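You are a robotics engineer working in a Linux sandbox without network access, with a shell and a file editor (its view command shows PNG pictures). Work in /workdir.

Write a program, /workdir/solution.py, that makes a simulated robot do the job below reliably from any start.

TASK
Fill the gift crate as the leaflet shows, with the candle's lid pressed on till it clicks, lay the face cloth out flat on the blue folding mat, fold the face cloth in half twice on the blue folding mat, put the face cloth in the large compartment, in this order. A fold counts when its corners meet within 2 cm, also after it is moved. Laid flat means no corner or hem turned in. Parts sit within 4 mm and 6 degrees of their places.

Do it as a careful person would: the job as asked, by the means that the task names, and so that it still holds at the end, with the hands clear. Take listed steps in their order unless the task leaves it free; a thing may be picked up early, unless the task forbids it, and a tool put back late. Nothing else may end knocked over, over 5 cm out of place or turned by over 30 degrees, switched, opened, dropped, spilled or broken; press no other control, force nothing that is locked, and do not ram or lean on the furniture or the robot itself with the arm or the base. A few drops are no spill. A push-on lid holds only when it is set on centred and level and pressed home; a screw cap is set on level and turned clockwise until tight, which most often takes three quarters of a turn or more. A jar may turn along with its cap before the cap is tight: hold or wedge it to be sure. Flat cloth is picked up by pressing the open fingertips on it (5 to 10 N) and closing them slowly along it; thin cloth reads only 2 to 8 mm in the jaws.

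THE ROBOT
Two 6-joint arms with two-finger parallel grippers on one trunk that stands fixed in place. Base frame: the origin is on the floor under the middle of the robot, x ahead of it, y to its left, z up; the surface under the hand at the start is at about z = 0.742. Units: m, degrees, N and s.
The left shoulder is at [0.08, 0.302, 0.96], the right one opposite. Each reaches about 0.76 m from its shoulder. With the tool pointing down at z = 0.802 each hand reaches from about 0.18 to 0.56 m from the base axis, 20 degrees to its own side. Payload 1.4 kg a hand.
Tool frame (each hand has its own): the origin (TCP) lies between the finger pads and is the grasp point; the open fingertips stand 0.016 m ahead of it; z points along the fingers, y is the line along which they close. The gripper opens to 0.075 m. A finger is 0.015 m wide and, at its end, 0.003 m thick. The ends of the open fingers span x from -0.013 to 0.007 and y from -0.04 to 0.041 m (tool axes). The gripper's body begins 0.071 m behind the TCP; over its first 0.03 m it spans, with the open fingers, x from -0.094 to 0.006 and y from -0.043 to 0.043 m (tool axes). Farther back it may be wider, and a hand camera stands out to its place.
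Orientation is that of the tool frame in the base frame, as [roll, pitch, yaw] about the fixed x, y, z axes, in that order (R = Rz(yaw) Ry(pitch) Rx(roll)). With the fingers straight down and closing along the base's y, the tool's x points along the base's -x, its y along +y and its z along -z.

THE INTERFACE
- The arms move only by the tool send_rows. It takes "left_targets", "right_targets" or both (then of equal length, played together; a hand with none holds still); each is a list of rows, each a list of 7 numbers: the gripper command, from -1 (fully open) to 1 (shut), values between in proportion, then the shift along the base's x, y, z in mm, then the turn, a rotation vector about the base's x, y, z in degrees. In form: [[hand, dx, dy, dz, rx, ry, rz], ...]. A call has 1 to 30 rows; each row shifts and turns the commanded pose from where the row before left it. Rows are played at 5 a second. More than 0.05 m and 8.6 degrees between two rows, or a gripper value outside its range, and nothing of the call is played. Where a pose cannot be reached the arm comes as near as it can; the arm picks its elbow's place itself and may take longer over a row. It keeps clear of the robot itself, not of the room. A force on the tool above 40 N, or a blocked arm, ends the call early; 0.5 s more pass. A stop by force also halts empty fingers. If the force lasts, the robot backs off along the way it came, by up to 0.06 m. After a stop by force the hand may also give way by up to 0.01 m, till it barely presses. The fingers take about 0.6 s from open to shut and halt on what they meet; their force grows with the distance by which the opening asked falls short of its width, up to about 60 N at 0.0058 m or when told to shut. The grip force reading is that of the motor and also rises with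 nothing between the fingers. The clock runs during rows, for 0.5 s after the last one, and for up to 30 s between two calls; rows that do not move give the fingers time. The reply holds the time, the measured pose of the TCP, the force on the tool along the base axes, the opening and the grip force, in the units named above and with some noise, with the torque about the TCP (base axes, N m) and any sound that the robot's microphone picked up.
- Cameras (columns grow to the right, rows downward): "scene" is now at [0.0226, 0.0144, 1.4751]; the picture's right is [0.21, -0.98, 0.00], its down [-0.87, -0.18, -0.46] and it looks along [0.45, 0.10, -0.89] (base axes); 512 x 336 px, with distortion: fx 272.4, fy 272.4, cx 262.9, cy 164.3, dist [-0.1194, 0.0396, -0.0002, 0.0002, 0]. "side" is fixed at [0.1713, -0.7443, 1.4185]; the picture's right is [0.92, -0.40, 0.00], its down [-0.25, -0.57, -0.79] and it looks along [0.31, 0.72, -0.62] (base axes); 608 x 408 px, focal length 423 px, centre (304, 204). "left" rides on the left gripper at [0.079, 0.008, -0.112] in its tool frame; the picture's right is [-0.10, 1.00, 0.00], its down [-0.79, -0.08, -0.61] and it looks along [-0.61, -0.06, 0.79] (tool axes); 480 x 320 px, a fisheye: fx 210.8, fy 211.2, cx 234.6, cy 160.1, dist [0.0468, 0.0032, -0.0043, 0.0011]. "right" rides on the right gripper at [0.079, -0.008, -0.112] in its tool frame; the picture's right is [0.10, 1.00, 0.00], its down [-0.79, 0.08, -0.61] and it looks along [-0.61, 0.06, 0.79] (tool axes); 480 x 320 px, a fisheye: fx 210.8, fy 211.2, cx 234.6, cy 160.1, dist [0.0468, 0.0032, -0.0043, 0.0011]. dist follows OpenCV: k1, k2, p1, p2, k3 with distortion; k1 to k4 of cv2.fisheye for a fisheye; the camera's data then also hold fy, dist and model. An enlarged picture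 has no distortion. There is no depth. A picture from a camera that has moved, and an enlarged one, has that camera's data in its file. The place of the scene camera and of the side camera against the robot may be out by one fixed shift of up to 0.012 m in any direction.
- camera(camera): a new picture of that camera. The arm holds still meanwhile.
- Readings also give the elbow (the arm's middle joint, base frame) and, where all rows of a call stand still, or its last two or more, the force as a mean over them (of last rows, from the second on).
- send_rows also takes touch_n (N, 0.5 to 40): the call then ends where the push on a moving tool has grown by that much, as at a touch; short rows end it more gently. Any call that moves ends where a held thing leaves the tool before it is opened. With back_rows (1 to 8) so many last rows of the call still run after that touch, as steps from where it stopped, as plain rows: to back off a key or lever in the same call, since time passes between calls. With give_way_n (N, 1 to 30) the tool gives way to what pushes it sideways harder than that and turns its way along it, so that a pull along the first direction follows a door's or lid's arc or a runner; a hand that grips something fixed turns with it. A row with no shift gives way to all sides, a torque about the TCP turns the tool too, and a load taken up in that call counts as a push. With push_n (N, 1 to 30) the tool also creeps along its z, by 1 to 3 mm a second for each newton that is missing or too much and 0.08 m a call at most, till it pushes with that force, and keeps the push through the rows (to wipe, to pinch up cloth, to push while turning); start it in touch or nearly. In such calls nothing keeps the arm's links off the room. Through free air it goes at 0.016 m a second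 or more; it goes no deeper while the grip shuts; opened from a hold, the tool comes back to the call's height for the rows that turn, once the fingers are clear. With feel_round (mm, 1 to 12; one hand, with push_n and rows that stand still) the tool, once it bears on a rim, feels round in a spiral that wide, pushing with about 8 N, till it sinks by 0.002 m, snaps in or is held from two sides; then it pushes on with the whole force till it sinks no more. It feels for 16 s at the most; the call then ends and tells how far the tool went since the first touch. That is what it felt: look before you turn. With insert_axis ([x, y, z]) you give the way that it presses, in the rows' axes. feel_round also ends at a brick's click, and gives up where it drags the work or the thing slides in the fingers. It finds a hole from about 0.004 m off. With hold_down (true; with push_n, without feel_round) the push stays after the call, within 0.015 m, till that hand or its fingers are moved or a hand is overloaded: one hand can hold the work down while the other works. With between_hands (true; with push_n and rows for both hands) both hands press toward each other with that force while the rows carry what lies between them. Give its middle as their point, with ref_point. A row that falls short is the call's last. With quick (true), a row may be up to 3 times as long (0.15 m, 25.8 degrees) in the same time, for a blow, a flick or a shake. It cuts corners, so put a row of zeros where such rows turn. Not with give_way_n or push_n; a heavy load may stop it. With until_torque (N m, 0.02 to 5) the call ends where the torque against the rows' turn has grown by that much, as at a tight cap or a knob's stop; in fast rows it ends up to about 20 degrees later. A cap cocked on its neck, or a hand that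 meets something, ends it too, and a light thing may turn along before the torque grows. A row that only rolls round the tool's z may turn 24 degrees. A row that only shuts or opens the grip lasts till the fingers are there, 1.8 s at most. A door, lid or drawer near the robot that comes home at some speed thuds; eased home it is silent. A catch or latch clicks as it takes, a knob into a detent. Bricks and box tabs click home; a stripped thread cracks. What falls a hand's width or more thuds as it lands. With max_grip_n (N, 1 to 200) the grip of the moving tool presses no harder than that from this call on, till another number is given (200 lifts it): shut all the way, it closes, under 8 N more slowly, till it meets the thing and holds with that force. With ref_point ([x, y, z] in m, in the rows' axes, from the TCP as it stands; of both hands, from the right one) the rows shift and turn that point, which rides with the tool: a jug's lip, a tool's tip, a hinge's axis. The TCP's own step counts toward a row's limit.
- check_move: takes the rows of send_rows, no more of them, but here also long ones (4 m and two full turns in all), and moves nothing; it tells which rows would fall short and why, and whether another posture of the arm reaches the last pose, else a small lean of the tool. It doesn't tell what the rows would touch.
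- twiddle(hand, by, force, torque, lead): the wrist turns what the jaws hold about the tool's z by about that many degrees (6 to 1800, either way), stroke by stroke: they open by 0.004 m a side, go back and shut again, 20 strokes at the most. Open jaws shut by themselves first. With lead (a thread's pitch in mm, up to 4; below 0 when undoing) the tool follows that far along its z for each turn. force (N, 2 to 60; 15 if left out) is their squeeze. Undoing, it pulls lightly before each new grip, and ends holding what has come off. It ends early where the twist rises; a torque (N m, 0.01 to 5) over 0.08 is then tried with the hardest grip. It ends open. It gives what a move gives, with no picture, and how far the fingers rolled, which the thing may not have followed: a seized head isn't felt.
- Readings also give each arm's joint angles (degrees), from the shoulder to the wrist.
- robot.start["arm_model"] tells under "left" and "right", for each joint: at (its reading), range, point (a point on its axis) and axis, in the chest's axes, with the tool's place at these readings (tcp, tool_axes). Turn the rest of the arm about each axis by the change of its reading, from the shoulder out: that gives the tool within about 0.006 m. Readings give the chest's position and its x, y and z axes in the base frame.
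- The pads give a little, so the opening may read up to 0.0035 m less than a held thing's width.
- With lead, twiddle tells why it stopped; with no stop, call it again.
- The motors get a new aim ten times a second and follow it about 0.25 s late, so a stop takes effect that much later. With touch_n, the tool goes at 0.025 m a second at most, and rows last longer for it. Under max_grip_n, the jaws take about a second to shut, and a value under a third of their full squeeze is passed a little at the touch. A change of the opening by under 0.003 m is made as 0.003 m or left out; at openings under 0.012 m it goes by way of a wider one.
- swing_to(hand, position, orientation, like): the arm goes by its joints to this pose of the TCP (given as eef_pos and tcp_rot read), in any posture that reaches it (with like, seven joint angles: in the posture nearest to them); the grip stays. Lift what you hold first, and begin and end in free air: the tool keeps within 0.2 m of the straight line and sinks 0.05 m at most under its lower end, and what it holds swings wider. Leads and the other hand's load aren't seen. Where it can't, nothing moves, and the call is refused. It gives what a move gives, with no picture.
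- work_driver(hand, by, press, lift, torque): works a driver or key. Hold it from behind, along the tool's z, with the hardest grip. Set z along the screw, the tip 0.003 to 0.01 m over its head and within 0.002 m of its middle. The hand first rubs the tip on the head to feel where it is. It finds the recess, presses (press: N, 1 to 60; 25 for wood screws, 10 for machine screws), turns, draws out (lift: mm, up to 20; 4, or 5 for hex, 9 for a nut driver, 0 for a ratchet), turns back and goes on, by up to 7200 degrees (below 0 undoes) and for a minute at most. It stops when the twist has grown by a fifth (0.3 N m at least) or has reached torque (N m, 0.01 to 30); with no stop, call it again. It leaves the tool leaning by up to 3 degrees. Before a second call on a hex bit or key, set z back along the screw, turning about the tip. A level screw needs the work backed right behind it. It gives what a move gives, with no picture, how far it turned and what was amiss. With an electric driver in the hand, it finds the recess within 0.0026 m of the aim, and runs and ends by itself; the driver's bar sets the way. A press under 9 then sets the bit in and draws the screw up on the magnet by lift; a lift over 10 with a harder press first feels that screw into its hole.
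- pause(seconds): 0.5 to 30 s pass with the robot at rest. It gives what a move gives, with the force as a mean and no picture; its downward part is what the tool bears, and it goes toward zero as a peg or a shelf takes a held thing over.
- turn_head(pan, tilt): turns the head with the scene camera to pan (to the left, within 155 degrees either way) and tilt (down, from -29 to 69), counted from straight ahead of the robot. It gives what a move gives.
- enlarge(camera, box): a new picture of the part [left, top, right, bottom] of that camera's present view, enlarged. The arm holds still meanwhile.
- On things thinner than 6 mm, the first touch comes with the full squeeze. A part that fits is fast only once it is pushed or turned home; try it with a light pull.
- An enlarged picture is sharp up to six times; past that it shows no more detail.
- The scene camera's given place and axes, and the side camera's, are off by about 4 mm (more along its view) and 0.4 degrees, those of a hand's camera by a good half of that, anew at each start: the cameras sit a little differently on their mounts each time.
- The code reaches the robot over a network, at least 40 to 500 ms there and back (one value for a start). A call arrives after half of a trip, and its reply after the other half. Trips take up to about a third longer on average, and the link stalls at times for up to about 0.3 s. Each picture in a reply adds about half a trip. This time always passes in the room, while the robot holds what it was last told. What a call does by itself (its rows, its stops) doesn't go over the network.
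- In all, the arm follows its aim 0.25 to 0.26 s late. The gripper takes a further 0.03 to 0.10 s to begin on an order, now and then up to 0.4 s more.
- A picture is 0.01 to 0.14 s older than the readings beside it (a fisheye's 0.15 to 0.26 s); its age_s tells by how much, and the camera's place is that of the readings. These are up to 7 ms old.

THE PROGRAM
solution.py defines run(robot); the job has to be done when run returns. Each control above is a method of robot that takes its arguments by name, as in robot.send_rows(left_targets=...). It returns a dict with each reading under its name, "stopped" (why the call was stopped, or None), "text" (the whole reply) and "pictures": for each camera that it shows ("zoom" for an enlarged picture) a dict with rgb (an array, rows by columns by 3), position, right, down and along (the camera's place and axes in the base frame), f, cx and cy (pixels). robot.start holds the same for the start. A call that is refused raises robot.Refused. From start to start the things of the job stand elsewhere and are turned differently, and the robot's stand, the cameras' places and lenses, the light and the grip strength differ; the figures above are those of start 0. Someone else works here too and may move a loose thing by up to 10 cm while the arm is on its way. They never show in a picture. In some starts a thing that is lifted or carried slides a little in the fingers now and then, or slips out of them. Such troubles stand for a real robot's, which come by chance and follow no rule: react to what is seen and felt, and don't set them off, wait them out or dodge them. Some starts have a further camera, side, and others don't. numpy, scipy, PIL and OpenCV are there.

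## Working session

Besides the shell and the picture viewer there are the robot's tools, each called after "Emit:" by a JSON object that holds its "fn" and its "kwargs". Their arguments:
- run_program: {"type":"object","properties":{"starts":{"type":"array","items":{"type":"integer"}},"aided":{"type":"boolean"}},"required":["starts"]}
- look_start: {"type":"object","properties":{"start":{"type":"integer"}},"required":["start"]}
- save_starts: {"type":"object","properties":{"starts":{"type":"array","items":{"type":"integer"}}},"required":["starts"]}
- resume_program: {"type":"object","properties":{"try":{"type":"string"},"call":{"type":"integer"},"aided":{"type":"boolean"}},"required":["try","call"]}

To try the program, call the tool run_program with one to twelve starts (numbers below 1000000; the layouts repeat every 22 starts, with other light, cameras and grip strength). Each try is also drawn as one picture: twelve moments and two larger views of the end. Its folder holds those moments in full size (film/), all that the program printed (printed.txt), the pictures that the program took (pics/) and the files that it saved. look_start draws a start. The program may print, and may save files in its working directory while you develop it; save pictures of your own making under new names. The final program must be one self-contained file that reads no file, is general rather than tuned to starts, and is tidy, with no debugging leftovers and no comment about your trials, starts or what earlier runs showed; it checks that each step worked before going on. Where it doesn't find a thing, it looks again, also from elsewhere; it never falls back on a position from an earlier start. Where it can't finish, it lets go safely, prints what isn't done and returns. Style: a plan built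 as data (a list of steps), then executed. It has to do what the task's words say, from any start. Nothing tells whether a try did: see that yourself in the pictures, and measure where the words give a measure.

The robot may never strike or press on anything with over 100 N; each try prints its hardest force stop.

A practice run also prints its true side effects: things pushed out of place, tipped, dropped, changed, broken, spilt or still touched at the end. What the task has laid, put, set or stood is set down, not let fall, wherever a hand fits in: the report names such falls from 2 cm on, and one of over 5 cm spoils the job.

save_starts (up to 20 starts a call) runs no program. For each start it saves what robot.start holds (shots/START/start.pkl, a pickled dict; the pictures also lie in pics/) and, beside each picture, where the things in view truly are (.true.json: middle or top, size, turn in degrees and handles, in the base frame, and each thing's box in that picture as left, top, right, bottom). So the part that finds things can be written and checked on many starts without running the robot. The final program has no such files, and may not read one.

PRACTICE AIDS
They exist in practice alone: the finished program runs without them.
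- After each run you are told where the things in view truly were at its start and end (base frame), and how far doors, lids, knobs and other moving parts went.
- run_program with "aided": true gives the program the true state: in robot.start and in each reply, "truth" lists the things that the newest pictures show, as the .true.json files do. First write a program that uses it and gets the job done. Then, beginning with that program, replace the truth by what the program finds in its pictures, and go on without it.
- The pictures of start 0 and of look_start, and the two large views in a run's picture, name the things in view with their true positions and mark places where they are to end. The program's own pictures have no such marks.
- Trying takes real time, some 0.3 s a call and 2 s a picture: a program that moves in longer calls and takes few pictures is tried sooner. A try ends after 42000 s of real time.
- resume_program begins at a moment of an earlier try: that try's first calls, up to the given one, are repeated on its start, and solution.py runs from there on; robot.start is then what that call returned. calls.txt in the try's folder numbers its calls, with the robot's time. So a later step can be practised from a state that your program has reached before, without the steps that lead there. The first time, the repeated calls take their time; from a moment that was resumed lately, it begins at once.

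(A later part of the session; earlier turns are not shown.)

```bash
cd /workdir; cat src/i_cloth.py; cat dev/x.py
```

```text
# ---------------------------------------------------------------- handling the cloth

HOVER = 0.07
PINCH_FORCE = 8
RELEASE_WIDTH = 0.046
TURNS = (0, -15, 15, -30, 30, -45, 45)
TUNE = dict(lean=30, inset2=0.084, bite2=0.025, lean2=40, bite=0.019, beyond=-0.002, roll=0, stow_bite=0.036, ridge=0.036, ridge2=0.042)

FOLD_ERRORS = {2: 0.016, 4: 0.021}

# the arc of a fold of so many layers: share of the way, and height
ARCS = {1: ((0.05, 0.03), (0.22, 0.07), (0.5, 0.087), (0.72, 0.064), (0.86, 0.042), (0.95, 0.026), (1, 0.014)),
        2: ((0.05, 0.03), (0.21, 0.08), (0.47, 0.105), (0.68, 0.095), (0.85, 0.075), (0.936, 0.056), (0.976, 0.038), (1, 0.021))}


@dataclass
class Nip:
    """A pinch: where the outer finger meets the cloth's edge, the way into the cloth, and how much of it is gathered.

    The inner finger stays on its spot, the anchor, while the outer one pushes the edge up into a ridge against it.
    """
    edge: np.ndarray
    inward: np.ndarray
    bite: float
    layers: int = 1

    def __post_init__(self):
        self.thickness = self.layers * CLOTH_THICKNESS
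        self.width = self.bite + max(0.008, self.thickness)
        self.anchor = at_height(self.edge + self.bite * self.inward, MAT_Z)
        self.facing = bearing(-self.inward)
        self.lean = -np.degrees(np.arcsin(self.thickness / self.width))
        self.station = Station(self.anchor - self.width / 2 * self.inward, self.facing, self.lean, (9, 0), self.width)
        self.closing = self.inward * (self.width / 2 - self.thickness)
        self.least = max(0.001, 0.001 * self.layers - 0.0005)

    def stroke(self, points, facing, lean, give=45, haste=1.0):
        """Stations from this pinch through the points, turning on the way to the facing and the lean."""
        way = np.cumsum(norm(np.diff([self.anchor] + points, axis=0)))
        return [self.station] + [Station(point, self.facing + min(1, 2 * share) * wrap(facing - self.facing),
                                         self.lean + min(1, haste * share) * (lean - self.lean), (30 / self.layers, give))
                                 for point, share in zip(points, way / way[-1])]


class Ridge(Nip):
    """A pinch with both fingers on the cloth, which meet at the anchor and raise a ridge in its upper layers."""

    def __post_init__(self):
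        super().__post_init__()
        self.width, self.lean, self.closing = TUNE["ridge" if self.layers == 1 else "ridge2"], 0.0, 0 * UP
        self.anchor = at_height(self.anchor, self.edge[2] - CLOTH_THICKNESS / 2)
        self.station = Station(self.anchor, self.facing, 0.0, (9, 0), self.width)


def corner_nip(corner, turn, bite=0.036, kind=Nip):
    """A pinch on the corner that closes along its diagonal, or turned from that by up to 45 degrees."""
    hem = about(UP, 135 * np.sign(turn)) @ corner.outward
    return kind(corner.point + bite * abs(turn) / 81 * hem, about(UP, turn) @ -corner.outward, bite * (1 - abs(turn) / 270))


def side_nip(outline, hand, distance, bite, layers, kind=Nip):
    """A pinch on the left or right edge of the folded cloth, at that distance from its far end."""
    quad = outline.quad()
    far = quad["far", hand].point
    along = unit(far - quad["near", hand].point)
    return kind(outline.nearest(far - distance * along), SIDE[hand] * np.cross(along, UP), bite, layers)


def folding(nip, onto, lean, lead):
    """Stations that carry the pinched edge over in an arc and lay it on the one opposite, with a lead for what springs back."""
    points = [nip.anchor + share * (onto.anchor + lead - nip.anchor) + height * UP for share, height in ARCS[nip.layers]]
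    return nip.stroke(points, bearing(onto.inward), lean, 30, 1.4)


@dataclass
class Stroke:
    """What one hand does with the cloth: its pinch, the same pinch where the edge is to lie, and its poses on the way there.

    After that it opens and draws off.
    """
    cost: float
    arm: Arm
    nip: Nip
    onto: Nip
    poses: list
    after: list

    def shift(self, offset):
        self.poses, self.after = ([pose.shifted(offset) for pose in poses] for poses in (self.poses, self.after))


def feasible(strokes):
    return max((stroke.cost for stroke in strokes), default=np.inf) < np.inf


def cheapest(strokes):
    """The cheapest of the strokes, or the first that is easy."""
    best = None
    for stroke in strokes:
        best = stroke if best is None or stroke.cost < best.cost else best
        if best.cost < 1.2:
            break
    return best


def hand_gap(strokes):
    """How near the two hands come to each other, as the robot reckons it."""
    left, right = (stack([s.arm.chain.forward(s.arm.joints_for(pose)[0]) for pose in s.poses])(HAND_BALLS[s.arm.hand][0]) for s in strokes)
    return (norm(left[:, :, None] - right[:, None]) - HAND_BALLS["left"][1][:, None] - HAND_BALLS["right"][1]).min()


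def both_hands(stroke):
    """Of the strokes that each hand can make with its pinch turned this way or that, the cheapest two that leave room."""
    stroke = cache(stroke)
    best = [cheapest(stroke(hand, turn) for turn in TURNS[:5]) for hand in HANDS]
    if not feasible(best) or hand_gap(best) > 0.037:
        return best
    pairs = filter(feasible, product(*([stroke(hand, turn) for turn in TURNS] for hand in HANDS)))
    return next((pair for pair in sorted(pairs, key=lambda pair: pair[0].cost + pair[1].cost) if hand_gap(pair) > 0.045), [])


class Folder:
    """Spreads, folds and stows the face cloth."""

    def __init__(self, bench):
        self.bench, self.rig, self.arms = bench, bench.rig, bench.arms
        self.crate = bench.parts["crate"]
        self.outline = None

    def spread(self):
        self.look(1)
        if self.lies_in(2):
            self.rework(self.by_top_corners())
        for _ in range(4):
            if self.lay_out():
                return
            self.shake_out()
        raise Failed("the face cloth does not come out flat")

    def lay_out(self):
        """Lays the cloth out by the ends of a hem for as long as that opens it; returns whether it has come out flat."""
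        for _ in range(6):
            if self.lies_in(1) and feasible(self.first_fold()):
                return True
            strokes = [] if self.is_stowed() or self.lies_in(4) else self.by_two_corners()
            if not feasible(strokes) or self.rework(strokes) and len(strokes) == 2 and self.outline.openness < 0.6:
                break
        return self.lies_in(1)

    def shake_out(self):
        """Opens a cloth that shows no hem.

        Trailed by a corner, it ends in the opposite one. Laid down by these two, it makes a triangle with the others at its tip.
        """
        for kind in (Ridge, Nip, Nip):
            if self.outline.longest_way()[1] < 1.2 * CLOTH_SIDE:
                self.rework(self.by_one_corner(kind))
        if self.outline.longest_way()[1] > 1.1 * CLOTH_SIDE and self.rework(self.by_diagonal()):
            self.rework(self.by_two_corners() or self.by_tip())

    def rework(self, strokes):
        """Carries the strokes out if there is a way, and looks again; returns whether they went through."""
        done = feasible(strokes) and self.perform(strokes)
        self.look(1)
        return done

    def fold(self, layers):
        """Folds the cloth, which lies in so many layers, in half."""
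        for _ in range(4):
            self.perform(self.first_fold() if layers == 1 else self.second_fold(), onto_itself=True)
            self.look(2 * layers)
            if self.is_folded(2 * layers):
                return
            if self.lies_in(4):
                self.perform(self.by_top_half())
                self.look(2)
            if not self.is_folded(layers):
                break
        raise Failed("the corners of the face cloth do not meet")

    def stow(self):
        for _ in range(4):
            self.perform(self.stowing())
            self.look(4)
            if self.is_stowed() and self.outline.fold_error(4) < 0.027:
                return
            if not self.lies_in(4):
                break
        raise Failed("the face cloth does not lie folded in the large compartment")

    def look(self, layers):
        """Takes the cloth's outline from the head, with the hands out of the way."""
        self.bench.fixtures["heap"].pose = None
        self.bench.find(self.crate)
        z = MAT_Z + layers * CLOTH_THICKNESS / 2
        for pan in (0, 35, -35):
            try:
                view = self.rig.turn_head(pan, HEAD_TILT) if pan else self.rig.look("scene")
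                places = view.on_plane(np.dstack(np.indices(view.size[::-1])[::-1]), z)
                rough = Outline(view, z, view.mask("cloth") & (norm(places - self.bench.mat.p) < 0.75))
                self.outline = Outline(self.rig.look("scene", rough.points, 0.03), z)
                return
            except Failed:
                continue
            finally:
                if pan:
                    self.rig.turn_head(0, HEAD_TILT)
        raise Failed("the face cloth is not to be seen")

    def lies_in(self, layers):
        """Whether the cloth lies on the mat in so many flat layers."""
        outline, corners = self.outline, self.outline.quad().values()
        beyond = (np.abs(self.bench.mat.local(outline.points)[:, :2]) - MAT_HALF).max()
        if layers == 1:
            return (outline.measures(1, 1, 0.022) and beyond < 0.003 and max(corner.flaw for corner in corners) < 2.5
                    and outline.top().openness > outline.openness - 0.06)
        return beyond < 0.05 and (outline.measures(0.5, 1, 0.024) if layers == 2 else outline.measures(0.52, 0.52, 0.03))

    def is_folded(self, layers):
        return self.lies_in(layers) and (layers == 1 or self.outline.fold_error(layers) < FOLD_ERRORS[layers])

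    def is_stowed(self):
        beyond = np.abs(self.crate.pose.local(self.outline.points)[:, :2] - COMPARTMENT[:2]).max()
        return beyond < 0.115 and 0.17 < self.outline.openness < 0.33

    def by_two_corners(self):
        """The strokes that lay the cloth out by two corners, or first bring one of these within reach."""
        for corners, over in self.hems()[:3]:
            strokes = both_hands(partial(self.laying, corners, over, ()))
            if not strokes:
                continue
            worst = max(strokes, key=lambda stroke: stroke.cost)
            side, base, corner = SIDE[worst.arm.hand], worst.arm.chain.base, corners[worst.arm.hand]
            x = np.clip(corner.point[0], 0.3, 0.42)
            spot = np.array([x, base[1] - side * np.sqrt(0.48 ** 2 - (x - base[0]) ** 2), MAT_Z])
            astray = (corner.point - spot)[1] * side < 0.02 and norm(corner.point - spot) > 0.02
            if worst.cost > 2.2 and astray and self.outline.openness < 0.75:
                stroke = self.trailing(corner, [(corner.point + spot) / 2 + 0.02 * UP, spot + 0.007 * UP])
                if stroke.cost < np.inf:
                    return [stroke]
            if worst.cost < np.inf:
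                return strokes
        return []

    def by_top_corners(self):
        """The strokes that undo the first fold."""
        quad = self.outline.top().quad()
        return both_hands(partial(self.laying, {hand: quad["near", hand] for hand in HANDS}, True, HANDS))

    def by_top_half(self):
        """The stroke that undoes the second fold."""
        nip = side_nip(self.outline.top(), "left", 0.07, 0.028, 2, Ridge)
        points = [at_height(nip.anchor + share * 0.225 * nip.inward, MAT_Z + height) for share, height in ARCS[2]]
        stations, onto = nip.stroke(points, nip.facing, 30), Nip(points[-1], -nip.inward, 0.0)
        return [min((self.plan(hand, nip, stations, onto) for hand in HANDS), key=lambda stroke: stroke.cost)]

    def by_one_corner(self, kind):
        """The stroke that hangs the cloth from one corner and trails it from the left toward the crate, as far as it can."""
        outline, mat = self.outline.top() if kind is Ridge else self.outline, self.bench.mat
        corners = sorted(outline.corners, key=lambda corner: min(corner.flaw, 4) - 20 * corner.point @ direction(115))
        last = -0.09 - mat.p[1] / 2
        ways = (list(mat([(-0.05, last + length, 0.37), (-0.05, last + 0.45 * length, 0.13), (-0.05, last, 0.007)]))
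                for length in (0.42, 0.25, 0.1))
        strokes = (self.trailing(corner, [at_height(corner.point, MAT_Z + 0.15)] + way, kind) for way in ways for corner in corners[:2])
        return next(([stroke] for stroke in strokes if stroke.cost < np.inf), [])

    def by_diagonal(self):
        """The strokes that lift the cloth by its two ends and lay it down toward the robot."""
        way, length = self.outline.longest_way()

        def stroke(hand, turn):
            side = SIDE[hand]
            nip, y = corner_nip(self.outline.outermost(side * way), turn), 0.05 + side * (length / 2 - 0.036)
            lay = list(self.bench.mat([(0.07, y, 0.24), (0.05, y, 0.17), (-0.06, y, 0.035), (-0.09, y, 0.011)]))
            return self.plan(hand, nip, nip.stroke([nip.anchor + 0.04 * UP] + lay, 90 * side + turn, 0), cost=abs(turn) / 30)

        return both_hands(stroke)

    def by_tip(self):
        """The strokes that lay the triangle out by the upper corner at its tip and by its right end."""
        corners = {"left": self.outline.top().outermost(EX), "right": self.outline.outermost(-EY)}
        return both_hands(partial(self.laying, corners, False, ["left"]))

    def hems(self):
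        """Pairs of sharp corners that may be the ends of one hem, best first.

        Each comes as a corner for each hand, and whether the cloth turns over when it is laid out by them.
        """
        corners, hems = self.outline.corners, []
        for i, first in enumerate(corners):
            between = np.inf
            for second in corners[i + 1:] + corners[:i]:
                flaw, gap = max(first.flaw, second.flaw), second.point - first.point
                if (flaw < min(2.5, between - 0.3) and 0.13 < norm(gap) < 1.07 * CLOTH_SIDE and abs(gap[1]) > 0.08
                        and np.cross(gap, self.outline.middle - first.point)[2] > 0):
                    over = gap[1] < 0
                    # what a fold or a lay has left undone has its free corners at the near end
                    rank = first.flaw + second.flaw - 3 * abs(gap[1]) + over * (0.4 if self.outline.openness > 0.9 else -0.4)
                    hems.append((rank, dict(zip(HANDS, (first, second) if over else (second, first))), over))
                between = min(between, second.flaw)
        return [hem[1:] for hem in sorted(hems, key=lambda hem: hem[0])]

    def plan(self, hand, nip, stations, onto=None, cost=0.0):
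        last, outward = stations[-1], -onto.inward if onto else 0 * UP
        after = [replace(last, point=last.point + off, width=RELEASE_WIDTH) for off in (0, 0.02 * outward + 0.015 * UP)]
        effort, poses = plan_stroke(self.arms[hand], stations + after, self.bench.things())
        return Stroke(cost + effort, self.arms[hand], nip, onto, poses[:len(stations)], poses[len(stations):])

    def laying(self, corners, over, on_top, hand, turn):
        """The stroke that hangs the cloth from a hand's corner over the mat's near edge and draws it to the far one.

        The hands listed in `on_top` take their corner off other layers.
        """
        mat, side = self.bench.mat, SIDE[hand]
        far = CLOTH_SIDE / 2 + 0.002 - 0.012 * over - 0.15 * max(0, mat.p[0] - 0.44)
        place = Corner(mat((far, side * (CLOTH_SIDE / 2 + 0.006) - 0.004, 0)), mat.R @ unit((1, side, 0)), 0)
        nip, end = corner_nip(corners[hand], turn, kind=Ridge if hand in on_top else Nip), corner_nip(place, -turn if over else turn)
        x, y, _ = mat.local(end.anchor)
        lay = list(mat([(-0.13, y, 0.3), (-0.17, y, 0.29), (-0.165, y, 0.25), (-0.11, y, 0.19),
                        (0, y, 0.1), (x - 0.03, y, 0.035), (x, y, CLOTH_THICKNESS + 0.007)]))
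        lift = [nip.anchor + 0.04 * UP, at_height(0.6 * nip.anchor + 0.4 * lay[0], MAT_Z + 0.2)]
        return self.plan(hand, nip, nip.stroke(lift + lay, end.facing + 180 * over, 30 * over), end, abs(turn) / 15)

    def trailing(self, corner, points, kind=Nip):
        """The stroke of either hand that lifts the corner and trails it through the points."""
        way = unit(at_height(points[-1] - points[-2], 0))

        def stroke(hand, turn):
            nip = corner_nip(corner, turn, kind=kind)
            facing = nip.facing + np.clip(wrap(bearing(way) + turn - nip.facing), -45, 45)
            return self.plan(hand, nip, nip.stroke([nip.anchor + 0.02 * UP] + points, facing, 0), cost=abs(turn) / 45)

        return cheapest(stroke(hand, turn) for turn in TURNS for hand in HANDS)

    def first_fold(self):
        """The strokes that lay the far corners on the near ones.

        They aim a little to the left, since the second fold pushes its inner layer out. They stop short if the pinches
        are askew, since the hem then curls under and unrolls when it is let go.
        """
        quad = self.outline.quad()

        def stroke(short, hand, turn):
            nip, onto = corner_nip(quad["far", hand], turn, TUNE["bite"]), corner_nip(quad["near", hand], -turn, TUNE["bite"])
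            lead = (short - 0.0085, 0.008 + 0.002 * SIDE[hand], 0)
            return self.plan(hand, nip, folding(nip, onto, TUNE["lean"], lead), onto, abs(turn) / 10)

        strokes = both_hands(partial(stroke, 0.0))
        askew = sum(abs(wrap(s.nip.facing - bearing(quad["far", s.arm.hand].outward))) for s in strokes)
        return both_hands(partial(stroke, 0.0005 * askew)) if askew > 1 else strokes

    def second_fold(self):
        """The stroke that lays the right end on the left one, which leaves the crease toward the crate."""
        onto, nip = (side_nip(self.outline, hand, TUNE["inset2"], TUNE["bite2"], 2) for hand in HANDS)

        def stroke(hand, tilt):
            arc = folding(nip, onto, TUNE["lean2"], (0.005 + 0.005 * SIDE[hand], nip.bite + TUNE["beyond"], 0))
            arc[-3].point[1] += TUNE["roll"]
            stations = [replace(station, tilt=(tilt, 12)) for station in arc]
            return self.plan(hand, nip, stations, onto, ((tilt - 17) / 35) ** 2 + 0.5 * (hand == "right"))

        return [min((stroke(hand, tilt) for hand in HANDS for tilt in (17, 25, 32, 40)), key=lambda stroke: stroke.cost)]

    def stowing(self):
        """The stroke that takes the folded cloth by its crease and trails it over the crate's wall."""
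        nip, crate = side_nip(self.outline, "right", 0.07, TUNE["stow_bite"], 4), self.crate.pose
        points = [nip.anchor + 0.05 * UP, nip.anchor + 0.11 * UP - 0.05 * nip.inward]
        points += list(crate([COMPARTMENT + (0, y + nip.bite, z) for y, z in ((0.045, 0.115), (-0.045, 0.08), (-0.084, 0.045), (-0.092, 0.018))]))
        return [self.plan("right", nip, nip.stroke(points, crate.yaw - 90, -10))]

    def perform(self, strokes, onto_itself=False):
        """Carries the strokes out as far as they go and leaves the hands clear; returns whether they went through."""
        if not feasible(strokes):
            raise Failed("there is no way to take the face cloth as it lies")
        try:
            self.pinch(strokes)
            self.carry(strokes, onto_itself)
            if onto_itself:
                self.line_up(strokes)
            self.let_go(strokes)
            return True
        except Failed as failure:
            print(f"face cloth: {failure}")
            return False
        finally:
            self.free_hands()

    def pinch(self, strokes):
        """Finds the edge anew from each hand, presses the open fingertips on it and closes them slowly."""
        rig = self.rig
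        self.bench.travel({s.arm.hand: s.poses[0].raised(HOVER) for s in strokes},
                          {s.arm.hand: s.nip.width for s in strokes}, ease=4)
        tools = {}
        for s in strokes:
            rig.come_to_rest(s.arm)
            stretch = self.outline.stretch(s.nip.edge, s.nip.inward, 0.045)
            shift = self.outline.shift_in(rig.look(s.arm.hand), stretch, 0.012)
            if shift is None:
                raise Failed("it is no longer where it was")
            tools[s.arm.hand] = s.poses[0].shifted(shift)
        self.bear_down(tools)
        shut = {s.arm.hand: s.arm.aim.shifted(s.nip.closing) for s in strokes}
        felt = [np.clip(s.arm.pose(TIP)[2] - s.poses[0](TIP)[2], -0.004, 0.004) for s in strokes]
        if rig.move(shut, rows=6, widths=dict.fromkeys(shut, 0.0), rest=1):
            rig.grip(dict.fromkeys(shut, 0.0))
        if any(s.arm.opening < s.nip.least for s in strokes):
            rig.move({hand: tool.raised(0.005) for hand, tool in tools.items()}, rows=3,
                     widths={s.arm.hand: s.nip.width for s in strokes})
            raise Failed("the jaws did not get hold of it %s" % [s.arm.opening for s in strokes])
        for s, height in zip(strokes, felt):
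            s.shift(height * UP)
            s.poses[0] = s.arm.pose.raised(0.005)

    def bear_down(self, tools):
        """Lowers the open fingertips to these poses, and on till they press. An arm is stiffer the nearer its hand is."""
        arms = {hand: self.arms[hand] for hand in tools}
        idle = {hand: arm.force[2] for hand, arm in arms.items()}
        give = {hand: norm((tools[hand].p - arm.chain.base)[:2]) ** 2 / 300 for hand, arm in arms.items()}
        ways = {hand: [tool.raised(0.015), tool.raised(0.003 - PINCH_FORCE * give[hand])] for hand, tool in tools.items()}
        if self.rig.move(ways, 0.1, 2, rest=2, max_grip_n=200):
            raise Failed("a hand was stopped on its way to it")
        for _ in range(3):
            missing = {hand: PINCH_FORCE + idle[hand] - arm.force[2] for hand, arm in arms.items()}
            if max(map(abs, missing.values())) < 2.5:
                break
            self.rig.move({hand: arm.aim.raised(-np.clip(missing[hand] * give[hand], -0.004, 0.006))
                           for hand, arm in arms.items()}, rest=2)

    def carry(self, strokes, onto_itself):
        """Takes the hands through their poses.

        If the cloth slips from one of them, the other still lays it down; a fold that is not nearly done it takes back.
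        """
        stopped = self.rig.move({s.arm.hand: s.poses[1:len(s.poses) - (1 + s.nip.layers) * onto_itself] for s in strokes}, 0.15, ease=3)
        if not stopped:
            return
        self.rig.call("pause", seconds=0.5)
        if any(s.arm.opening > 0.001 for s in strokes):
            reached = np.argmin([norm(pose.p - strokes[0].arm.pose.p) for pose in strokes[0].poses[:-1]])
            back = onto_itself and reached < len(strokes[0].poses) - 4
            self.rig.move({s.arm.hand: s.poses[reached::-1] if back else s.poses[reached + 1:] for s in strokes}, 0.15, ease=2)
        raise Failed(stopped)

    def line_up(self, strokes):
        """Lays the corners where the hands now see the lower ones, which the pinch and the carrying have shifted."""
        self.rig.call("pause", seconds=0.5)
        for s in strokes:
            stretch = self.outline.stretch(s.onto.edge, s.onto.inward, 0.028)
            shift = self.outline.shift_in(self.rig.look(s.arm.hand), stretch, 0.024)
            if shift is not None:
                s.shift(shift)
        self.rig.move({s.arm.hand: s.poses[-1 - s.nip.layers:] for s in strokes}, 0.08, ease=3)

    def let_go(self, strokes):
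        opened, off = ({s.arm.hand: s.after[i] for s in strokes} for i in (0, 1))
        self.rig.move(opened, rows=3, rest=3, widths=dict.fromkeys(opened, RELEASE_WIDTH))
        self.rig.move({hand: [pose, pose.raised(0.035)] for hand, pose in off.items()}, 0.08)

    def free_hands(self):
        """Lowers what cloth is still held, opens the jaws and lifts the hands clear."""
        rig = self.rig
        holding = {hand: arm.aim.at_height(MAT_Z + 0.07) for hand, arm in self.arms.items()
                   if arm.width == 0 and arm.opening > 0.001 and arm.pose.p[2] > MAT_Z + 0.09}
        if holding:
            rig.move(holding, 0.12)
        shut = {hand: RELEASE_WIDTH for hand, arm in self.arms.items() if arm.width == 0}
        if shut:
            rig.grip(shut)
        low = {hand: arm.aim.at_height(MAT_Z + 0.11) for hand, arm in self.arms.items() if arm.aim.p[2] < MAT_Z + 0.1}
        if len(low) == 2:
            low["left"] = low["left"].shifted(0.05 * EY)
        if low:
            rig.move(low, 0.15)
        for arm in self.arms.values():
            rig.take_bearings(arm)
from clothlog import *
VAR={308+i:v for I,v in(((1,7,15,18),dict(roll=.006)),((13,8,12,21),dict(beyond=.004))) for i in I}
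def whole(rec,seconds=900,troubles=9,keep=None):
    b=begin(rec,seconds,troubles); say=log_cloth(rec,b); B=S.Bench; w=rec.wrap
    for n in('spread','fold','stow'): w(S.Folder,n,pre=lambda f,*a,n=n:(rec.log(n.upper(),*a),save_state(rec,b)))
    for n in('by_two_corners','by_top_corners','by_one_corner','by_diagonal','by_tip'): w(S.Folder,n,pre=lambda f,*a,n=n:rec.log(' ',n,*[k.__name__ for k in a],'len %.0f'%(1000*f.outline.longest_way()[1])))
    w(S.Outline,'fold_error',post=lambda r,*a:rec.log('  fold_error %.1f'%(1000*r)))
    w(S.Packer,'pack',pre=lambda k,n:save_state(rec,b))
    def once(r): S.Bench=B; return b
    if keep:
        mp=S.make_plan; S.make_plan=lambda *a:[mp(*a)[i] for i in keep]
    S.Bench=once; S.run(rec)
CLOTH=(0,1,11,12,13,14)
@trial
def run(rec):
    v=VAR.get(START,{}); S.TUNE.update(v); rec.log('VAR',v); L=START%22
    S.FOLD_ERRORS[4]=.05; fe=S.Outline.fold_error; first=[L in(1,5,7,8,10,13,15,21)]
    S.Outline.fold_error=lambda o,n:fe(o,n)+(.1 if n==4 and first and first.pop() else 0)
    whole(rec,225,2,CLOTH)
```

```bash
cd /workdir/dev; cat lg.sh; ./lg.sh 024_309 74 96 | cut -c1-260; cat f2.py
```

```text
# lg.sh 014_23 from to [exclude]; of two fits of one part in one picture only the better is shown
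awk -F'[][ ]' -v a=$2 -v b=$3 '$2>=a && $2<=b' /workdir/runs/${1/_/_start}/log.txt | grep -vE "${4:-NOTHING}" | sed -E 's/ +/ /g; s/\[ /[/g; s/ \]/]/g; s/([ [-])0\./\1./g; s/^\[([0-9]+) [0-9]+s\]/\1/; s/ lag \[[^]]*\]//; s/\.([] ])/\1/g; s/track //; s/moved //; s/guide //' | cut -c1-130
"""f2.py RUNS: second fold, stage by stage"""
import sys,glob,re,numpy as np,ast
f=lambda v:(','.join('%d'%x for x in v)).ljust(4*len(v)-1)
def folds(runs,want='FO2'):
  for run in runs:
   for d in sorted(glob.glob('/workdir/runs/%s_start*'%run)):
    step=''; r=None
    for l in open(d+'/log.txt'):
        m=re.match(r'\[(\d+) \d+s\] +(\w+) ?(.*)',l)
        if not m: continue
        n,tag,rest=m.groups()
        if tag in('SPREAD','FOLD','STOW'): step=tag[:2]+rest
        if tag=='PERFORM' and step==want: r=dict(d=d.split('/')[-1].replace('start',''),plan=rest,before=last,shift=[],n={})
        if r and tag=='shift': r['shift'].append(ast.literal_eval(rest))
        if r and tag in('pinched','carried','lined','released'): r['tip_'+tag]=np.array([ast.literal_eval(x) for x in re.findall(r'tip (\[.*?\])',rest)]); r['o_'+tag]=[float(x) for x in re.findall(r' o (\S+)',rest)]
        if tag=='CLOTH':
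            c=np.array(ast.literal_eval(re.search(r'\[\[.*\]\]',rest).group())); k=rest.split()[0]
            if step=='SP': order=[np.argmax(c[:,:2]@v) for v in((-1,1),(-1,-1),(1,-1),(1,1))]
            last=c[order]
            if r:
                r[k]=last; r['n'][k]=int(n)
                if k=='look':
                    if 'released' in r: yield r
                    r=None
if __name__=='__main__':
  for r in folds(sys.argv[1:]):
    A0=r['before'][0]; p=r['plan'].split(); A,B,C,D=r['look']; t=r['tip_lined'][0]
    print(r['d'][4:],p[0],p[4],p[-1],'o',r['o_pinched'][0],'| A pin',f((r['pinched'][0]-A0)[:2]),'car',f((r['carried'][0]-A0)[:2]),'end',f((A-A0)[:2]),'sh',r['shift'][-1],'| car B-t',f(r['carried'][1]-r['tip_carried'][0]),'| t-A',f(t-A),'B-t',f((B-t)[:2]),'C-t',f((C-t)[:2]))bash: ./lg.sh: Permission denied
```

```bash
cd /workdir/dev; bash lg.sh 024_309 74 96; sed -n 74,92p /workdir/runs/024_start309/calls.txt | cut -c1-250; sed -i "s/    A0=r\['before'\]\[0\]; p=r/    if 'tip_lined' not in r: continue\n    A0=r['before'][0]; p=r/" f2.py; python f2.py 024
```

```text
74 crate q .92 [-.1 .1 ] .0° err [.7 -.3 -1.3] yaw .0 lean .0/0
76 CLOTH look [[-140, 147, 3], [-138, -130, 4], [-143, -119, 9], [-139, 149, 9]] top 15 open .5
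76 quad [[-139, 146], [-137, -128], [0, -133], [-3, 147]] area .51 corners [(-3, 147, .0), (-140, 146, 1.2), (-136, -129, .1), (0,
76 fold_error 9.5
76 FOLD 2
76 CHECKPOINT 76
76 PERFORM r 1.8 [-83, -107] -97/-14/32 > [-87, 149, 22] -74/29/32
77 travel r [.38 -.21 .829] m 35.2 o .0339
78 shift [1, 2]
79 ! send_rows stopped in row 7 (right hand): the force on the tool passed its limit at 47 N (the readings are from after the stop
79 PRINT face cloth: a hand was stopped on its way to it
81 FIND crate
83 crate q .92 [ - -] .0° err [.7 -.3 -1.4] yaw .0 lean .0/0
85 CLOTH look [[-140, 147, 3], [-138, -130, 4], [-143, -119, 9], [-139, 149, 9]] top 15 open .5
85 quad [[-141, 146], [-139, -127], [-2, -132], [-4, 146]] area .50 corners [(-5, 146, .0), (-141, 145, 1.3), (-139, -127, .1), (-
85 fold_error 9.2
85 PERFORM r 1.8 [-85, -105] -97/-14/32 > [-88, 149, 22] -74/29/32
86 travel r [.378 -.208 .829] m 34.8 o .0339
87 shift [0, 1]
88 ! send_rows stopped in row 7 (right hand): the force on the tool passed its limit at 48 N (the readings are from after the stop
88 PRINT face cloth: a hand was stopped on its way to it
90 FIND crate
92 crate q .92 [ - -] .0° err [.7 -.3 -1.4] yaw .0 lean .0/0
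94 CLOTH look [[-140, 147, 3], [-138, -130, 4], [-142, -119, 9], [-139, 149, 9]] top 15 open .5
94 quad [[-140, 146], [-138, -128], [-2, -132], [-5, 146]] area .50 corners [(-4, 146, .0), (-141, 145, 1.8), (-138, -128, .1), (-
94 fold_error 6.8
94 PERFORM r 1.8 [-85, -105] -97/-14/32 > [-88, 148, 22] -74/29/32
95 travel r [.379 -.208 .829] m 34.9 o .0339
96 shift [0, 0]
74 101.2 s enlarge
75 101.5 s camera
76 101.7 s enlarge
77 106.0 s send_rows
78 106.1 s camera
79 108.6 s send_rows
80 109.8 s send_rows
81 110.6 s swing_to
82 113.1 s send_rows
83 113.2 s enlarge
84 113.4 s camera
85 113.7 s enlarge
86 117.9 s send_rows
87 118.0 s camera
88 120.4 s send_rows
89 121.7 s send_rows
90 122.5 s swing_to
91 125.0 s send_rows
92 125.1 s enlarge
308 l -95/-14/10 -96/39/10 o 6.0 | A pin -1,-5   car -1,-5   end -1,-5   sh [0, -6] | car B-t -46,8,11    | t-A 66,5,21     B-t -57,7   C-t -60,12 
313 r -100/-14/17 -86/20/10 o 4.6 | A pin 0,-1    car 0,0     end 0,0     sh [-2, 0] | car B-t -20,-31,10  | t-A 56,6,22     B-t -50,7   C-t -54,13 
315 l -98/-14/40 -92/39/25 o 5.6 | A pin 0,-7    car 0,-7    end 0,-7    sh [-2, -7] | car B-t -34,-31,18  | t-A 62,4,23     B-t -68,20  C-t -66,23 
316 l -96/-14/17 -93/39/17 o 4.3 | A pin -2,-15  car -2,-14  end -2,-13  sh [-2, -15] | car B-t -37,-30,13  | t-A 65,11,22    B-t -60,19  C-t -61,23 
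318 l -100/-14/40 -94/39/25 o 5.3 | A pin -1,-11  car 0,-4    end 1,-4    sh [-2, -6] | car B-t -47,2,18    | t-A 60,0,23     B-t -62,9   C-t -62,20 
320 l -94/-14/47 -89/39/25 o 5.6 | A pin 0,-8    car 0,-8    end 0,-8    sh [0, -9] | car B-t -23,-40,9   | t-A 64,15,22    B-t -65,6   C-t -61,18 
321 r -91/-14/40 -79/29/47 o 6.1 | A pin -3,-6   car -3,-6   end 0,-1    sh [-6, 3] | car B-t -26,-31,18  | t-A 49,14,17    B-t -50,13  C-t -55,10 
323 l -95/-14/17 -93/39/17 o 4.6 | A pin -2,-14  car -2,-12  end -2,-12  sh [-2, -13] | car B-t -27,-36,8   | t-A 64,9,21     B-t -58,24  C-t -58,25 
324 r -98/-14/32 -74/29/32 o 4.4 | A pin 0,-5    car 0,-5    end 0,-4    sh [1, 2] | car B-t -33,-32,21  | t-A 58,8,22     B-t -56,0   C-t -62,5  
326 l -98/-14/17 -92/39/17 o 4.2 | A pin -1,-7   car -1,-7   end -1,-7   sh [0, -9] | car B-t -29,-25,28  | t-A 65,2,21     B-t -62,11  C-t -57,21 
329 l -101/-14/40 -95/39/25 o 5.9 | A pin -1,-9   car 0,-7    end 0,-7    sh [-2, -11] | car B-t -32,-35,10  | t-A 61,4,24     B-t -67,16  C-t -63,25 
```

```bash
cd /workdir/dev; grep -n "stopped in row" /workdir/runs/024_start309/log.txt | cut -c1-700; head -12 /workdir/runs/024_start309/log.txt | cut -c1-200; ls /workdir/runs/024_start309/pics | tail -20; cat show.py; cat ../src/e_plan.py
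```

```text
63:[79 109s]   ! send_rows stopped in row 7 (right hand): the force on the tool passed its limit at 47 N (the readings are from after the stop); the commanded pose is now the measured one []
73:[88 120s]   ! send_rows stopped in row 7 (right hand): the force on the tool passed its limit at 48 N (the readings are from after the stop); the commanded pose is now the measured one []
83:[97 133s]   ! send_rows stopped in row 7 (right hand): the force on the tool passed its limit at 49 N (the readings are from after the stop); the commanded pose is now the measured one []
[0 0s] VAR {'roll': 0.006}
[23 25s]    spot crate q 0.85 err [ 0.4 -0.1 -0.9] yaw 0.0 lean 0.0/0
[23 25s]    spot divider q 0.75 err [ 0.5  0.2 -0.4] yaw -0.6 lean 0.0/0
[23 25s]    spot insert q 0.80 err [-0.5 -0.2 -0.4] yaw 0.3 lean 0.0/0
[23 25s]    spot shower gel q 0.87 err [ 0.5 -0.1 -0.2] lean 0.0/0
[23 25s]    spot shower gel q 0.87 err [ 0.5 -0.  -0.2] lean 0.0/0
[23 25s]    spot lotion q 0.84 err [ 0.4 -0.1 -0.1] lean 0.0/0
[23 25s]    spot lotion q 0.85 err [ 0.3 -0.1 -0.1] lean 0.0/0
[23 25s]    spot lip balm q 0.79 err [ 0.1  0.5 -0.2] lean 0.0/0
[23 25s]    spot bath salts q 0.87 err [ 0.3 -0.1 -0.2] lean 0.0/0
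[23 25s]    spot bath salts q 0.87 err [ 0.2 -0.2 -0.2] lean 0.0/0
[23 25s]    spot candle q 0.88 err [-0.1  0.4 -0.3] lean 0.0/0
089_zoom.json
089_zoom.png
091_right.json
091_right.png
097_zoom.json
097_zoom.png
098_scene.json
098_scene.png
099_zoom.json
099_zoom.png
101_right.json
101_right.png
107_zoom.json
107_zoom.png
108_scene.json
108_scene.png
109_zoom.json
109_zoom.png
111_right.json
111_right.png
# show.py rundir out cols scale calls(e.g. 5-20,33)
import sys; sys.path.insert(0,'/workdir/dev')
from rig import *
def sheet(ims,out,cols,w=512,h=340):
    M=np.zeros((h*((len(ims)+cols-1)//cols),w*cols,3),np.uint8)
    for k,(n,im) in enumerate(ims):
        s=min(w/im.shape[1],h/im.shape[0]); im=cv2.resize(im,(int(im.shape[1]*s),int(im.shape[0]*s)),interpolation=cv2.INTER_AREA if s<1 else cv2.INTER_CUBIC)
        cv2.putText(im,str(n),(3,14),0,.5,(255,255,255),3);cv2.putText(im,str(n),(3,14),0,.5,(255,0,0),1)
        M[k//cols*h:k//cols*h+im.shape[0],k%cols*w:k%cols*w+im.shape[1]]=im
    cv2.imwrite(out,M[...,::-1])
if __name__=='__main__':
    cols=int(sys.argv[1]); sc=float(sys.argv[2]); ims=[]
    for a in sys.argv[3:]:
        d,sel=(a+':1-9999').split(':')[:2]; C=calls('/workdir/runs/'+d.replace('_','_start'))
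        for part in sel.split(','):
            x=[int(v) for v in part.split('-')]
            for j,c in enumerate(C):
                i=c[2].get('n',j)
                if x[0]<=i<=x[-1]:
                    for k,p in unpack(c[2])['pictures'].items(): ims.append((f'{d} #{i}',p['rgb']))
    sheet(ims,'/workdir/view/a.png',cols,int(512*sc),int(340*sc)); print(len(ims))


# ---------------------------------------------------------------- planning

TIP = np.array([0.003, 0.0, 0.0145])
TRUNK_X, TRUNK_Z = 0.168, 0.9

# sections of a finger in the tool's axes, in millimetres: z, front x, back x, thickness
FINGER = ((14.5, 6, -3, 2.5), (9, 7, -8.5, 4), (4, 7, -13, 5), (-3, 7, -20, 6), (-11, 7, -27, 8),
          (-20, 9, -36, 11), (-30, 11, -46, 17), (-40, 14, -60, 24), (-55, 18, -88, 31))


def hand_balls(hand):
    """Balls that cover the shut hand: their centres, their radii, and how they move as the jaws open."""
    balls = [(x, side * thick / 2, z, thick / 2, side / 2) for z, front, back, thick in FINGER
             for x in np.linspace(back + thick / 2.5, front - thick / 2.5, 5) for side in (-1, 1)]
    balls += [(-44 + 40 * np.cos(angle), 38 * np.sin(angle), -81, 10, 0) for angle in np.arange(14) * np.pi / 7]
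    balls += [(-44, 0, z, 34, 0) for z in (-105, -145, -185)] + [(x, 0, -126, 9, 0) for x in (10, 35, 60)]
    balls += [(84, y - 8 * SIDE[hand], -124, 15, 0) for y in (-7, 7)]
    balls = np.array(balls, float)
    centres = balls[:, :3] / 1000
    return centres, balls[:, 3] / 1000 + 0.025 * np.maximum(norm(centres) - 0.03, 0), balls[:, 4:] * EY


HAND_BALLS = {hand: hand_balls(hand) for hand in HANDS}


def gaps_to(things, points, radii):
    """How far each ball is from the nearest of the things, up to 0.03."""
    radii = np.broadcast_to(radii, points.shape[:-1])
    gaps = np.full(radii.shape, 0.03)
    for thing in things:
        near = (np.abs(thing.pose.local(points) - thing.middle) - thing.half).max(-1) < radii + 0.03
        gaps[near] = np.minimum(gaps[near], thing.distance(points[near]) - radii[near])
    return gaps


def hand_clearance(arm, poses, widths, things):
    """For each tool pose, the least gap of the fingers to the things, and of the rest of the hand also to table and trunk."""
    centres, radii, opens = HAND_BALLS[arm.hand]
    points = poses(centres + np.reshape(widths, (-1, 1, 1)) * opens)
    gaps, ends = gaps_to(things, points, radii), centres[:, 2] > -0.025
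    x, z = points[..., 0] - arm.errors[9], points[..., 2]
    room = np.minimum(z - MAT_Z, np.maximum(x - TRUNK_X, z - TRUNK_Z)) - radii
    return gaps[:, ends].min(1), np.minimum(gaps, room)[:, ~ends].min(1)


def awkwardness(arm, poses, widths, things, rise):
    """A cost for each tool pose: infinite where the arm can't hold it and rise from it, or the hand has no room."""
    margin = np.minimum(arm.margin(poses), arm.margin(poses.raised(rise)))
    costs, fine = np.full(len(margin), np.inf), margin > 0.3
    if fine.any():
        poses = poses[fine]
        fingers, body = hand_clearance(arm, poses, np.broadcast_to(widths, fine.shape)[fine], things)
        twist = np.abs(arm.chain.inverse(poses)[0] - arm.chain.limits.mean(1))[:, 4:].sum(1)
        costs[fine] = np.where((fingers > -0.001) & (body > -0.002), 0, np.inf) + 0.25 * twist ** 2 + (
            np.exp(-margin[fine, None] / (4, 16)).sum(1) * 2 + 4 * np.exp(-fingers / 0.002) + 6 * np.exp(-body / 0.006))
    return costs


def fingertips_at(point, heading, tilt, roll=0.0):
    """The tool's pose with the fingertips at the point, set forward so that the pads bear right above it."""
    axes = attitude(heading, tilt, roll)
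    return Pose(point + 0.00019 * np.clip(tilt - 21, -34, 34) * direction(heading) - axes @ TIP, axes)


@dataclass
class Hold:
    """The tool's pose and tilt in a part's frame, the width between the jaws, and how much wider they may open."""
    tool: Pose
    tilt: float
    width: float
    spare: float
    cost: float


def hold_at(point, heading, tilt, width, spare, cost):
    """A hold from lengths in millimetres."""
    return Hold(fingertips_at(np.array(point) / 1000, heading, tilt), tilt, width / 1000, spare / 1000,
                cost + ((tilt - 15) / 40) ** 2)


# where round parts may be taken: height of the fingertips, width there, and a cost for a poor grip
GRIPS = {"shower gel": ((70.5, 18.6, 0.6), (46, 28, 0), (36, 28, 0.3)),
         "lotion": ((70.5, 18.6, 0.6), (46, 28, 0), (36, 28, 0.3)),
         "lip balm": ((58, 18, 0.6), (50, 18, 0), (36, 18, 0.3)),
         "bath salts": ((53, 34, 0.8), (47, 34, 0), (34, 34, 0.3)),
         "candle": ((38, 35.2, 3), (28, 38, 0.6), (24, 38, 0)),
         "lid": ((6.5, 39.2, 1.5), (4, 39.2, 0))}

# where shut fingertips take hold of a part to slide it over the table, how far it may be slid, and how far they bear down
HOOKS = {"crate": ([(-0.106, 0, 0.030)], 0.040, 0.0),
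         "insert": ([(x / 1000, 0, 0.020) for x, radius in HOLES.values() if radius > 12], 0.12, 0.0),
         "lid": ([(x / 1000, 0, 0.013) for x in (8, 0, -8, -14)], 0.06, 0.012)}


def holds_of(part):
    """The ways to hold the part, and the turns that leave it looking the same."""
    tilts = range(-10, 71, 5)
    if part.round:
        tilts = range(-175, 181, 5) if part.pose.lean > 45 else tilts
        holds = [hold_at((0, 0, z), 0, tilt, width, 16, cost) for z, width, cost in GRIPS[part.name] for tilt in tilts]
        return holds, range(0, 360, 10)
    if part.name == "divider":
        return [hold_at((x, 0, 34), 0, tilt, 6, 22, ((x + 35) / 15) ** 2)
                for x in range(-50, 41, 15) for tilt in range(-40, 51, 10)], (0, 180)
    webs, tilts = ((-56.4, 12, 1.5), (-8, 32, 0), (46.4, 11, 1)), np.r_[0:30:5, 30:56:2.5]
    return ([hold_at((x, 0, 16), heading, tilt, width, 14, cost)
             for x, width, cost in webs for heading in (-90, 90) for tilt in tilts[tilts <= 45]]
            + [hold_at((x, 0, 12), heading, tilt, 52, 18, (x / 70) ** 2)
               for x in range(-75, 76, 25) for heading in (0, 180) for tilt in tilts]), (0,)


@dataclass
class Carry:
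    """One carry of a part: the arm, its hold, the tool's pose in the part's frame, and where the part goes."""
    arm: Arm
    hold: Hold
    grip: Pose
    place: Pose
    final: bool


class Planner:
    """Rates the ways to take and place one part among the other things. After failed tries it favours other holds."""

    def __init__(self, part, arms, things, failures=0):
        self.part, self.arms, self.things = part, arms, things
        holds, turns = holds_of(part)
        centres, radii, _ = HAND_BALLS["right"]
        self.holds = [hold for hold in holds if (part.distance(part.pose(hold.tool(centres))) > radii)[centres[:, 2] < -0.07].all()]
        self.grips = (stack([level((0, 0, 0), turn) for turn in turns] * len(self.holds))
                      @ stack([hold.tool for hold in self.holds for _ in turns]))
        self.tilts = np.array([hold.tilt for hold in self.holds])
        self.widths, self.spares, self.costs = np.repeat(
            [(hold.width, hold.spare, hold.cost / 2) for hold in self.holds], len(turns), 0).T
        self.costs += np.clip(failures - 1, 0, 3) * (np.random.default_rng(failures).random(len(self.costs)) < 0.93)

    def rate(self, hand, pose, entries=None):
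        """For each hold, the least cost and the grip that has it, with the part at the pose.

        A pose in a seat comes with the two poses from which the part enters it, with one or the other end first.
        """
        even = np.abs((pose @ self.grips).R[:, 2, 1]) < 0.12
        arm, grips, widths, costs = self.arms[hand], self.grips[even], self.widths[even], np.where(even, self.costs, np.inf)
        if entries is None:
            costs[even] += awkwardness(arm, pose @ grips, widths + self.spares[even], self.things, 0.02)
        else:
            tools = entries[np.int_(grips.R[:, 0, 0] <= 0)] @ grips
            costs[even] += (awkwardness(arm, pose @ grips, widths + 0.004, self.things, 0)
                            + awkwardness(arm, tools, widths, self.things, 0.012) + np.clip(14 - arm.margin(tools), 0, 9) / 2)
        costs = costs.reshape(len(self.holds), -1)
        return costs.min(1), self.grips[np.arange(len(costs)) * costs.shape[1] + costs.argmin(1)]

    def cost_to_take(self, pose):
        return min(self.rate(hand, pose)[0].min() for hand in HANDS)

    def carry(self, goal, entries, tilts, stages):
        """The first carry on the cheapest way to the goal, or None.

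        The part may be retaken at the stages; its last hold should be tilted within the given span.
        """
        poses = [self.part.pose] + stages
        rated = [{hand: self.rate(hand, pose) for hand in HANDS} for pose in poses]
        seat = self.rate("right", goal, entries)
        seat[0][:] += 2 * np.abs(self.tilts - np.clip(self.tilts, *tilts))
        best = [(np.inf, None)] * len(poses)
        for i in list(range(len(poses))) * 2 + [0]:
            ends = [(hand, poses[j], rated[j][hand], best[j][0] + 2)
                    for j in range(1, len(poses)) for hand in HANDS if j != i]
            for hand, pose, (costs, grips), onward in [("right", goal, seat, 0.0)] + ends:
                totals = rated[i][hand][0] + costs + onward
                k = totals.argmin()
                if totals[k] < best[i][0]:
                    grip = rated[i][hand][1][k]
                    place = pose @ grips[k] @ grip.inv()
                    best[i] = totals[k], Carry(self.arms[hand], self.holds[k], grip, place, pose is goal)
        return best[0][1]


def trail(part, hook, shift):
    """The poses that the part slides through when its hook is drawn by the shift. Wedged in a hole, it turns little."""
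    pose, inertia = part.pose, (part.half[0] ** 2 + part.half[1] ** 2) * (1.5 if part.holes else 0.25)
    for _ in range(12):
        lever = at_height(pose(hook) - pose.p, 0) * (not part.round)
        turn = np.cross(lever, shift / 12) / (inertia + lever @ lever)
        pose = Pose(pose.p + shift / 12 + lever - rotation(turn) @ lever, rotation(turn) @ pose.R)
        yield pose


def plan_slide(part, arms, things, cost_at, gain):
    """The arm, first tool pose, shift and end of a slide that lowers cost_at by at least the gain, or None."""
    hooks, farthest, down = HOOKS.get(part.name, ([], 0, 0))
    arm = min(arms.values(), key=lambda arm: norm(part.pose.p - arm.chain.base))
    room = min(0.006, gaps_to(things, part.pose(part.hull), 0).min() - 0.001)
    best, least = None, cost_at(part.pose) - gain
    for hook in hooks if least > 2 else []:
        out = bearing(part.pose(hook) - arm.chain.base)
        tools = stack([fingertips_at(part.pose(hook), out, tilt, roll)
                       for tilt in np.arange(0, 76, 2.5) for roll in (-110, -90, -65, -45, 0, 45, 65, 90, 110)])
        first = awkwardness(arm, tools, 0, things, 0.03)
        tools, first = tools[first < np.inf], first[first < np.inf]
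        for way in map(direction, range(90, 271, 18) if len(first) else []):
            for step, pose in enumerate(trail(part, hook, farthest * way), 1):
                if gaps_to(things, pose(part.hull), 0).min() < room:
                    break
                if step % 3 == 0:
                    shift = way * farthest * step / 12
                    costs = first + sum(awkwardness(arm, tools.shifted(shift * s - down / 2 * UP), 0, things, 0) for s in (0.5, 1))
                    total = costs.min() / 6 + step / 12 + cost_at(pose)
                    if total < least:
                        best, least = (arm, tools[costs.argmin()], shift, pose), total
        if best and part.round:
            break
    return best


@dataclass
class Station:
    """A point of a stroke with cloth.

    It gives the place of the fingertips (the lower one's height), the bearing from the inner to the outer finger,
    how far the tips lean that way, by how many degrees these two may give, the width of the jaws,
    and the hand's best tilt about the line between the fingers, with its leeway.
    """
    point: np.ndarray
    facing: float
    lean: float = 0.0
    give: tuple = (30, 30)
    width: float = 0.004
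    tilt: tuple = (20, 35)


def plan_stroke(arm, stations, things):
    """The cost and the tool's poses of the way that keeps closest to the stations; the cost is infinite if there is none."""
    def turns(axis, angles):
        return np.array([about(axis, angle) for angle in angles])

    def follow(heading):
        total, poses, before = 0.0, [], None
        for station in stations:
            spans = [np.linspace(-give, give, 7 if give else 1) for give in station.give] + [np.arange(-20, 60, 7.5)]
            axes = (turns(UP, station.facing + spans[0])[:, None, None] @ turns(-EY, station.lean + spans[1])[:, None]
                    @ np.array([attitude(heading, tilt) for tilt in spans[2]])).reshape(-1, 3, 3)
            choices = np.stack(np.meshgrid(*spans, indexing="ij"), -1).reshape(-1, 3)
            tools = Pose(station.point - axes @ TIP + np.abs(axes[:, 2, 1:2]) * station.width / 2 * UP, axes)
            costs = awkwardness(arm, tools, station.width, things, -0.006)
            costs += norm((choices - (0, 0, station.tilt[0])) / (25, 25, station.tilt[1])) ** 2
            costs += 0 if before is None else norm((choices - before) / 25) ** 2
            best = costs.argmin()
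            total, before = total + costs[best], choices[best]
            poses.append(tools[best])
            if total == np.inf:
                break
        return total / len(stations), poses

    return min(map(follow, (-90, 90)), key=lambda way: way[0])


def plan_way(arm, target, things):
    """Tool poses, a row apart, of the lowest way to the target that keeps the hand and its load clear."""
    def between(a, b, stride):
        q_a, q_b = arm.joints_for(a)[0], arm.joints_for(b)[0]
        middle = arm.pose_at((q_a + q_b) / 2)
        length = max(max(norm(end.p - middle.p), end.angle_to(middle) / 175) for end in (a, b))
        return [arm.pose_at(q) for q in np.linspace(q_a, q_b, int(2 * length / stride + 1.95))]

    start, width = arm.aim, max(arm.opening, 0.06 * (arm.load is None))
    for lift in np.arange(0, 0.2, 0.015):
        a, b = (end.at_height(max(end.p[2], min(start.p[2], target.p[2]) + lift)) for end in (start, target))
        poses = stack(between(a, b, 0.015))
        gap = np.min(hand_clearance(arm, poses, width, things))
        if arm.load:
            points = poses(arm.held(arm.load.hull))
            gap = min(gap, gaps_to(things, points, 0.004).min(), points[..., 2].min() - MAT_Z)
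        if gap > 0.014 and poses.p[:, 2].min() > MAT_Z + 0.025:
            break
    return [pose for ends in ((start, a), (a, b), (b, target)) for pose in between(*ends, 0.04)[1:]]
```

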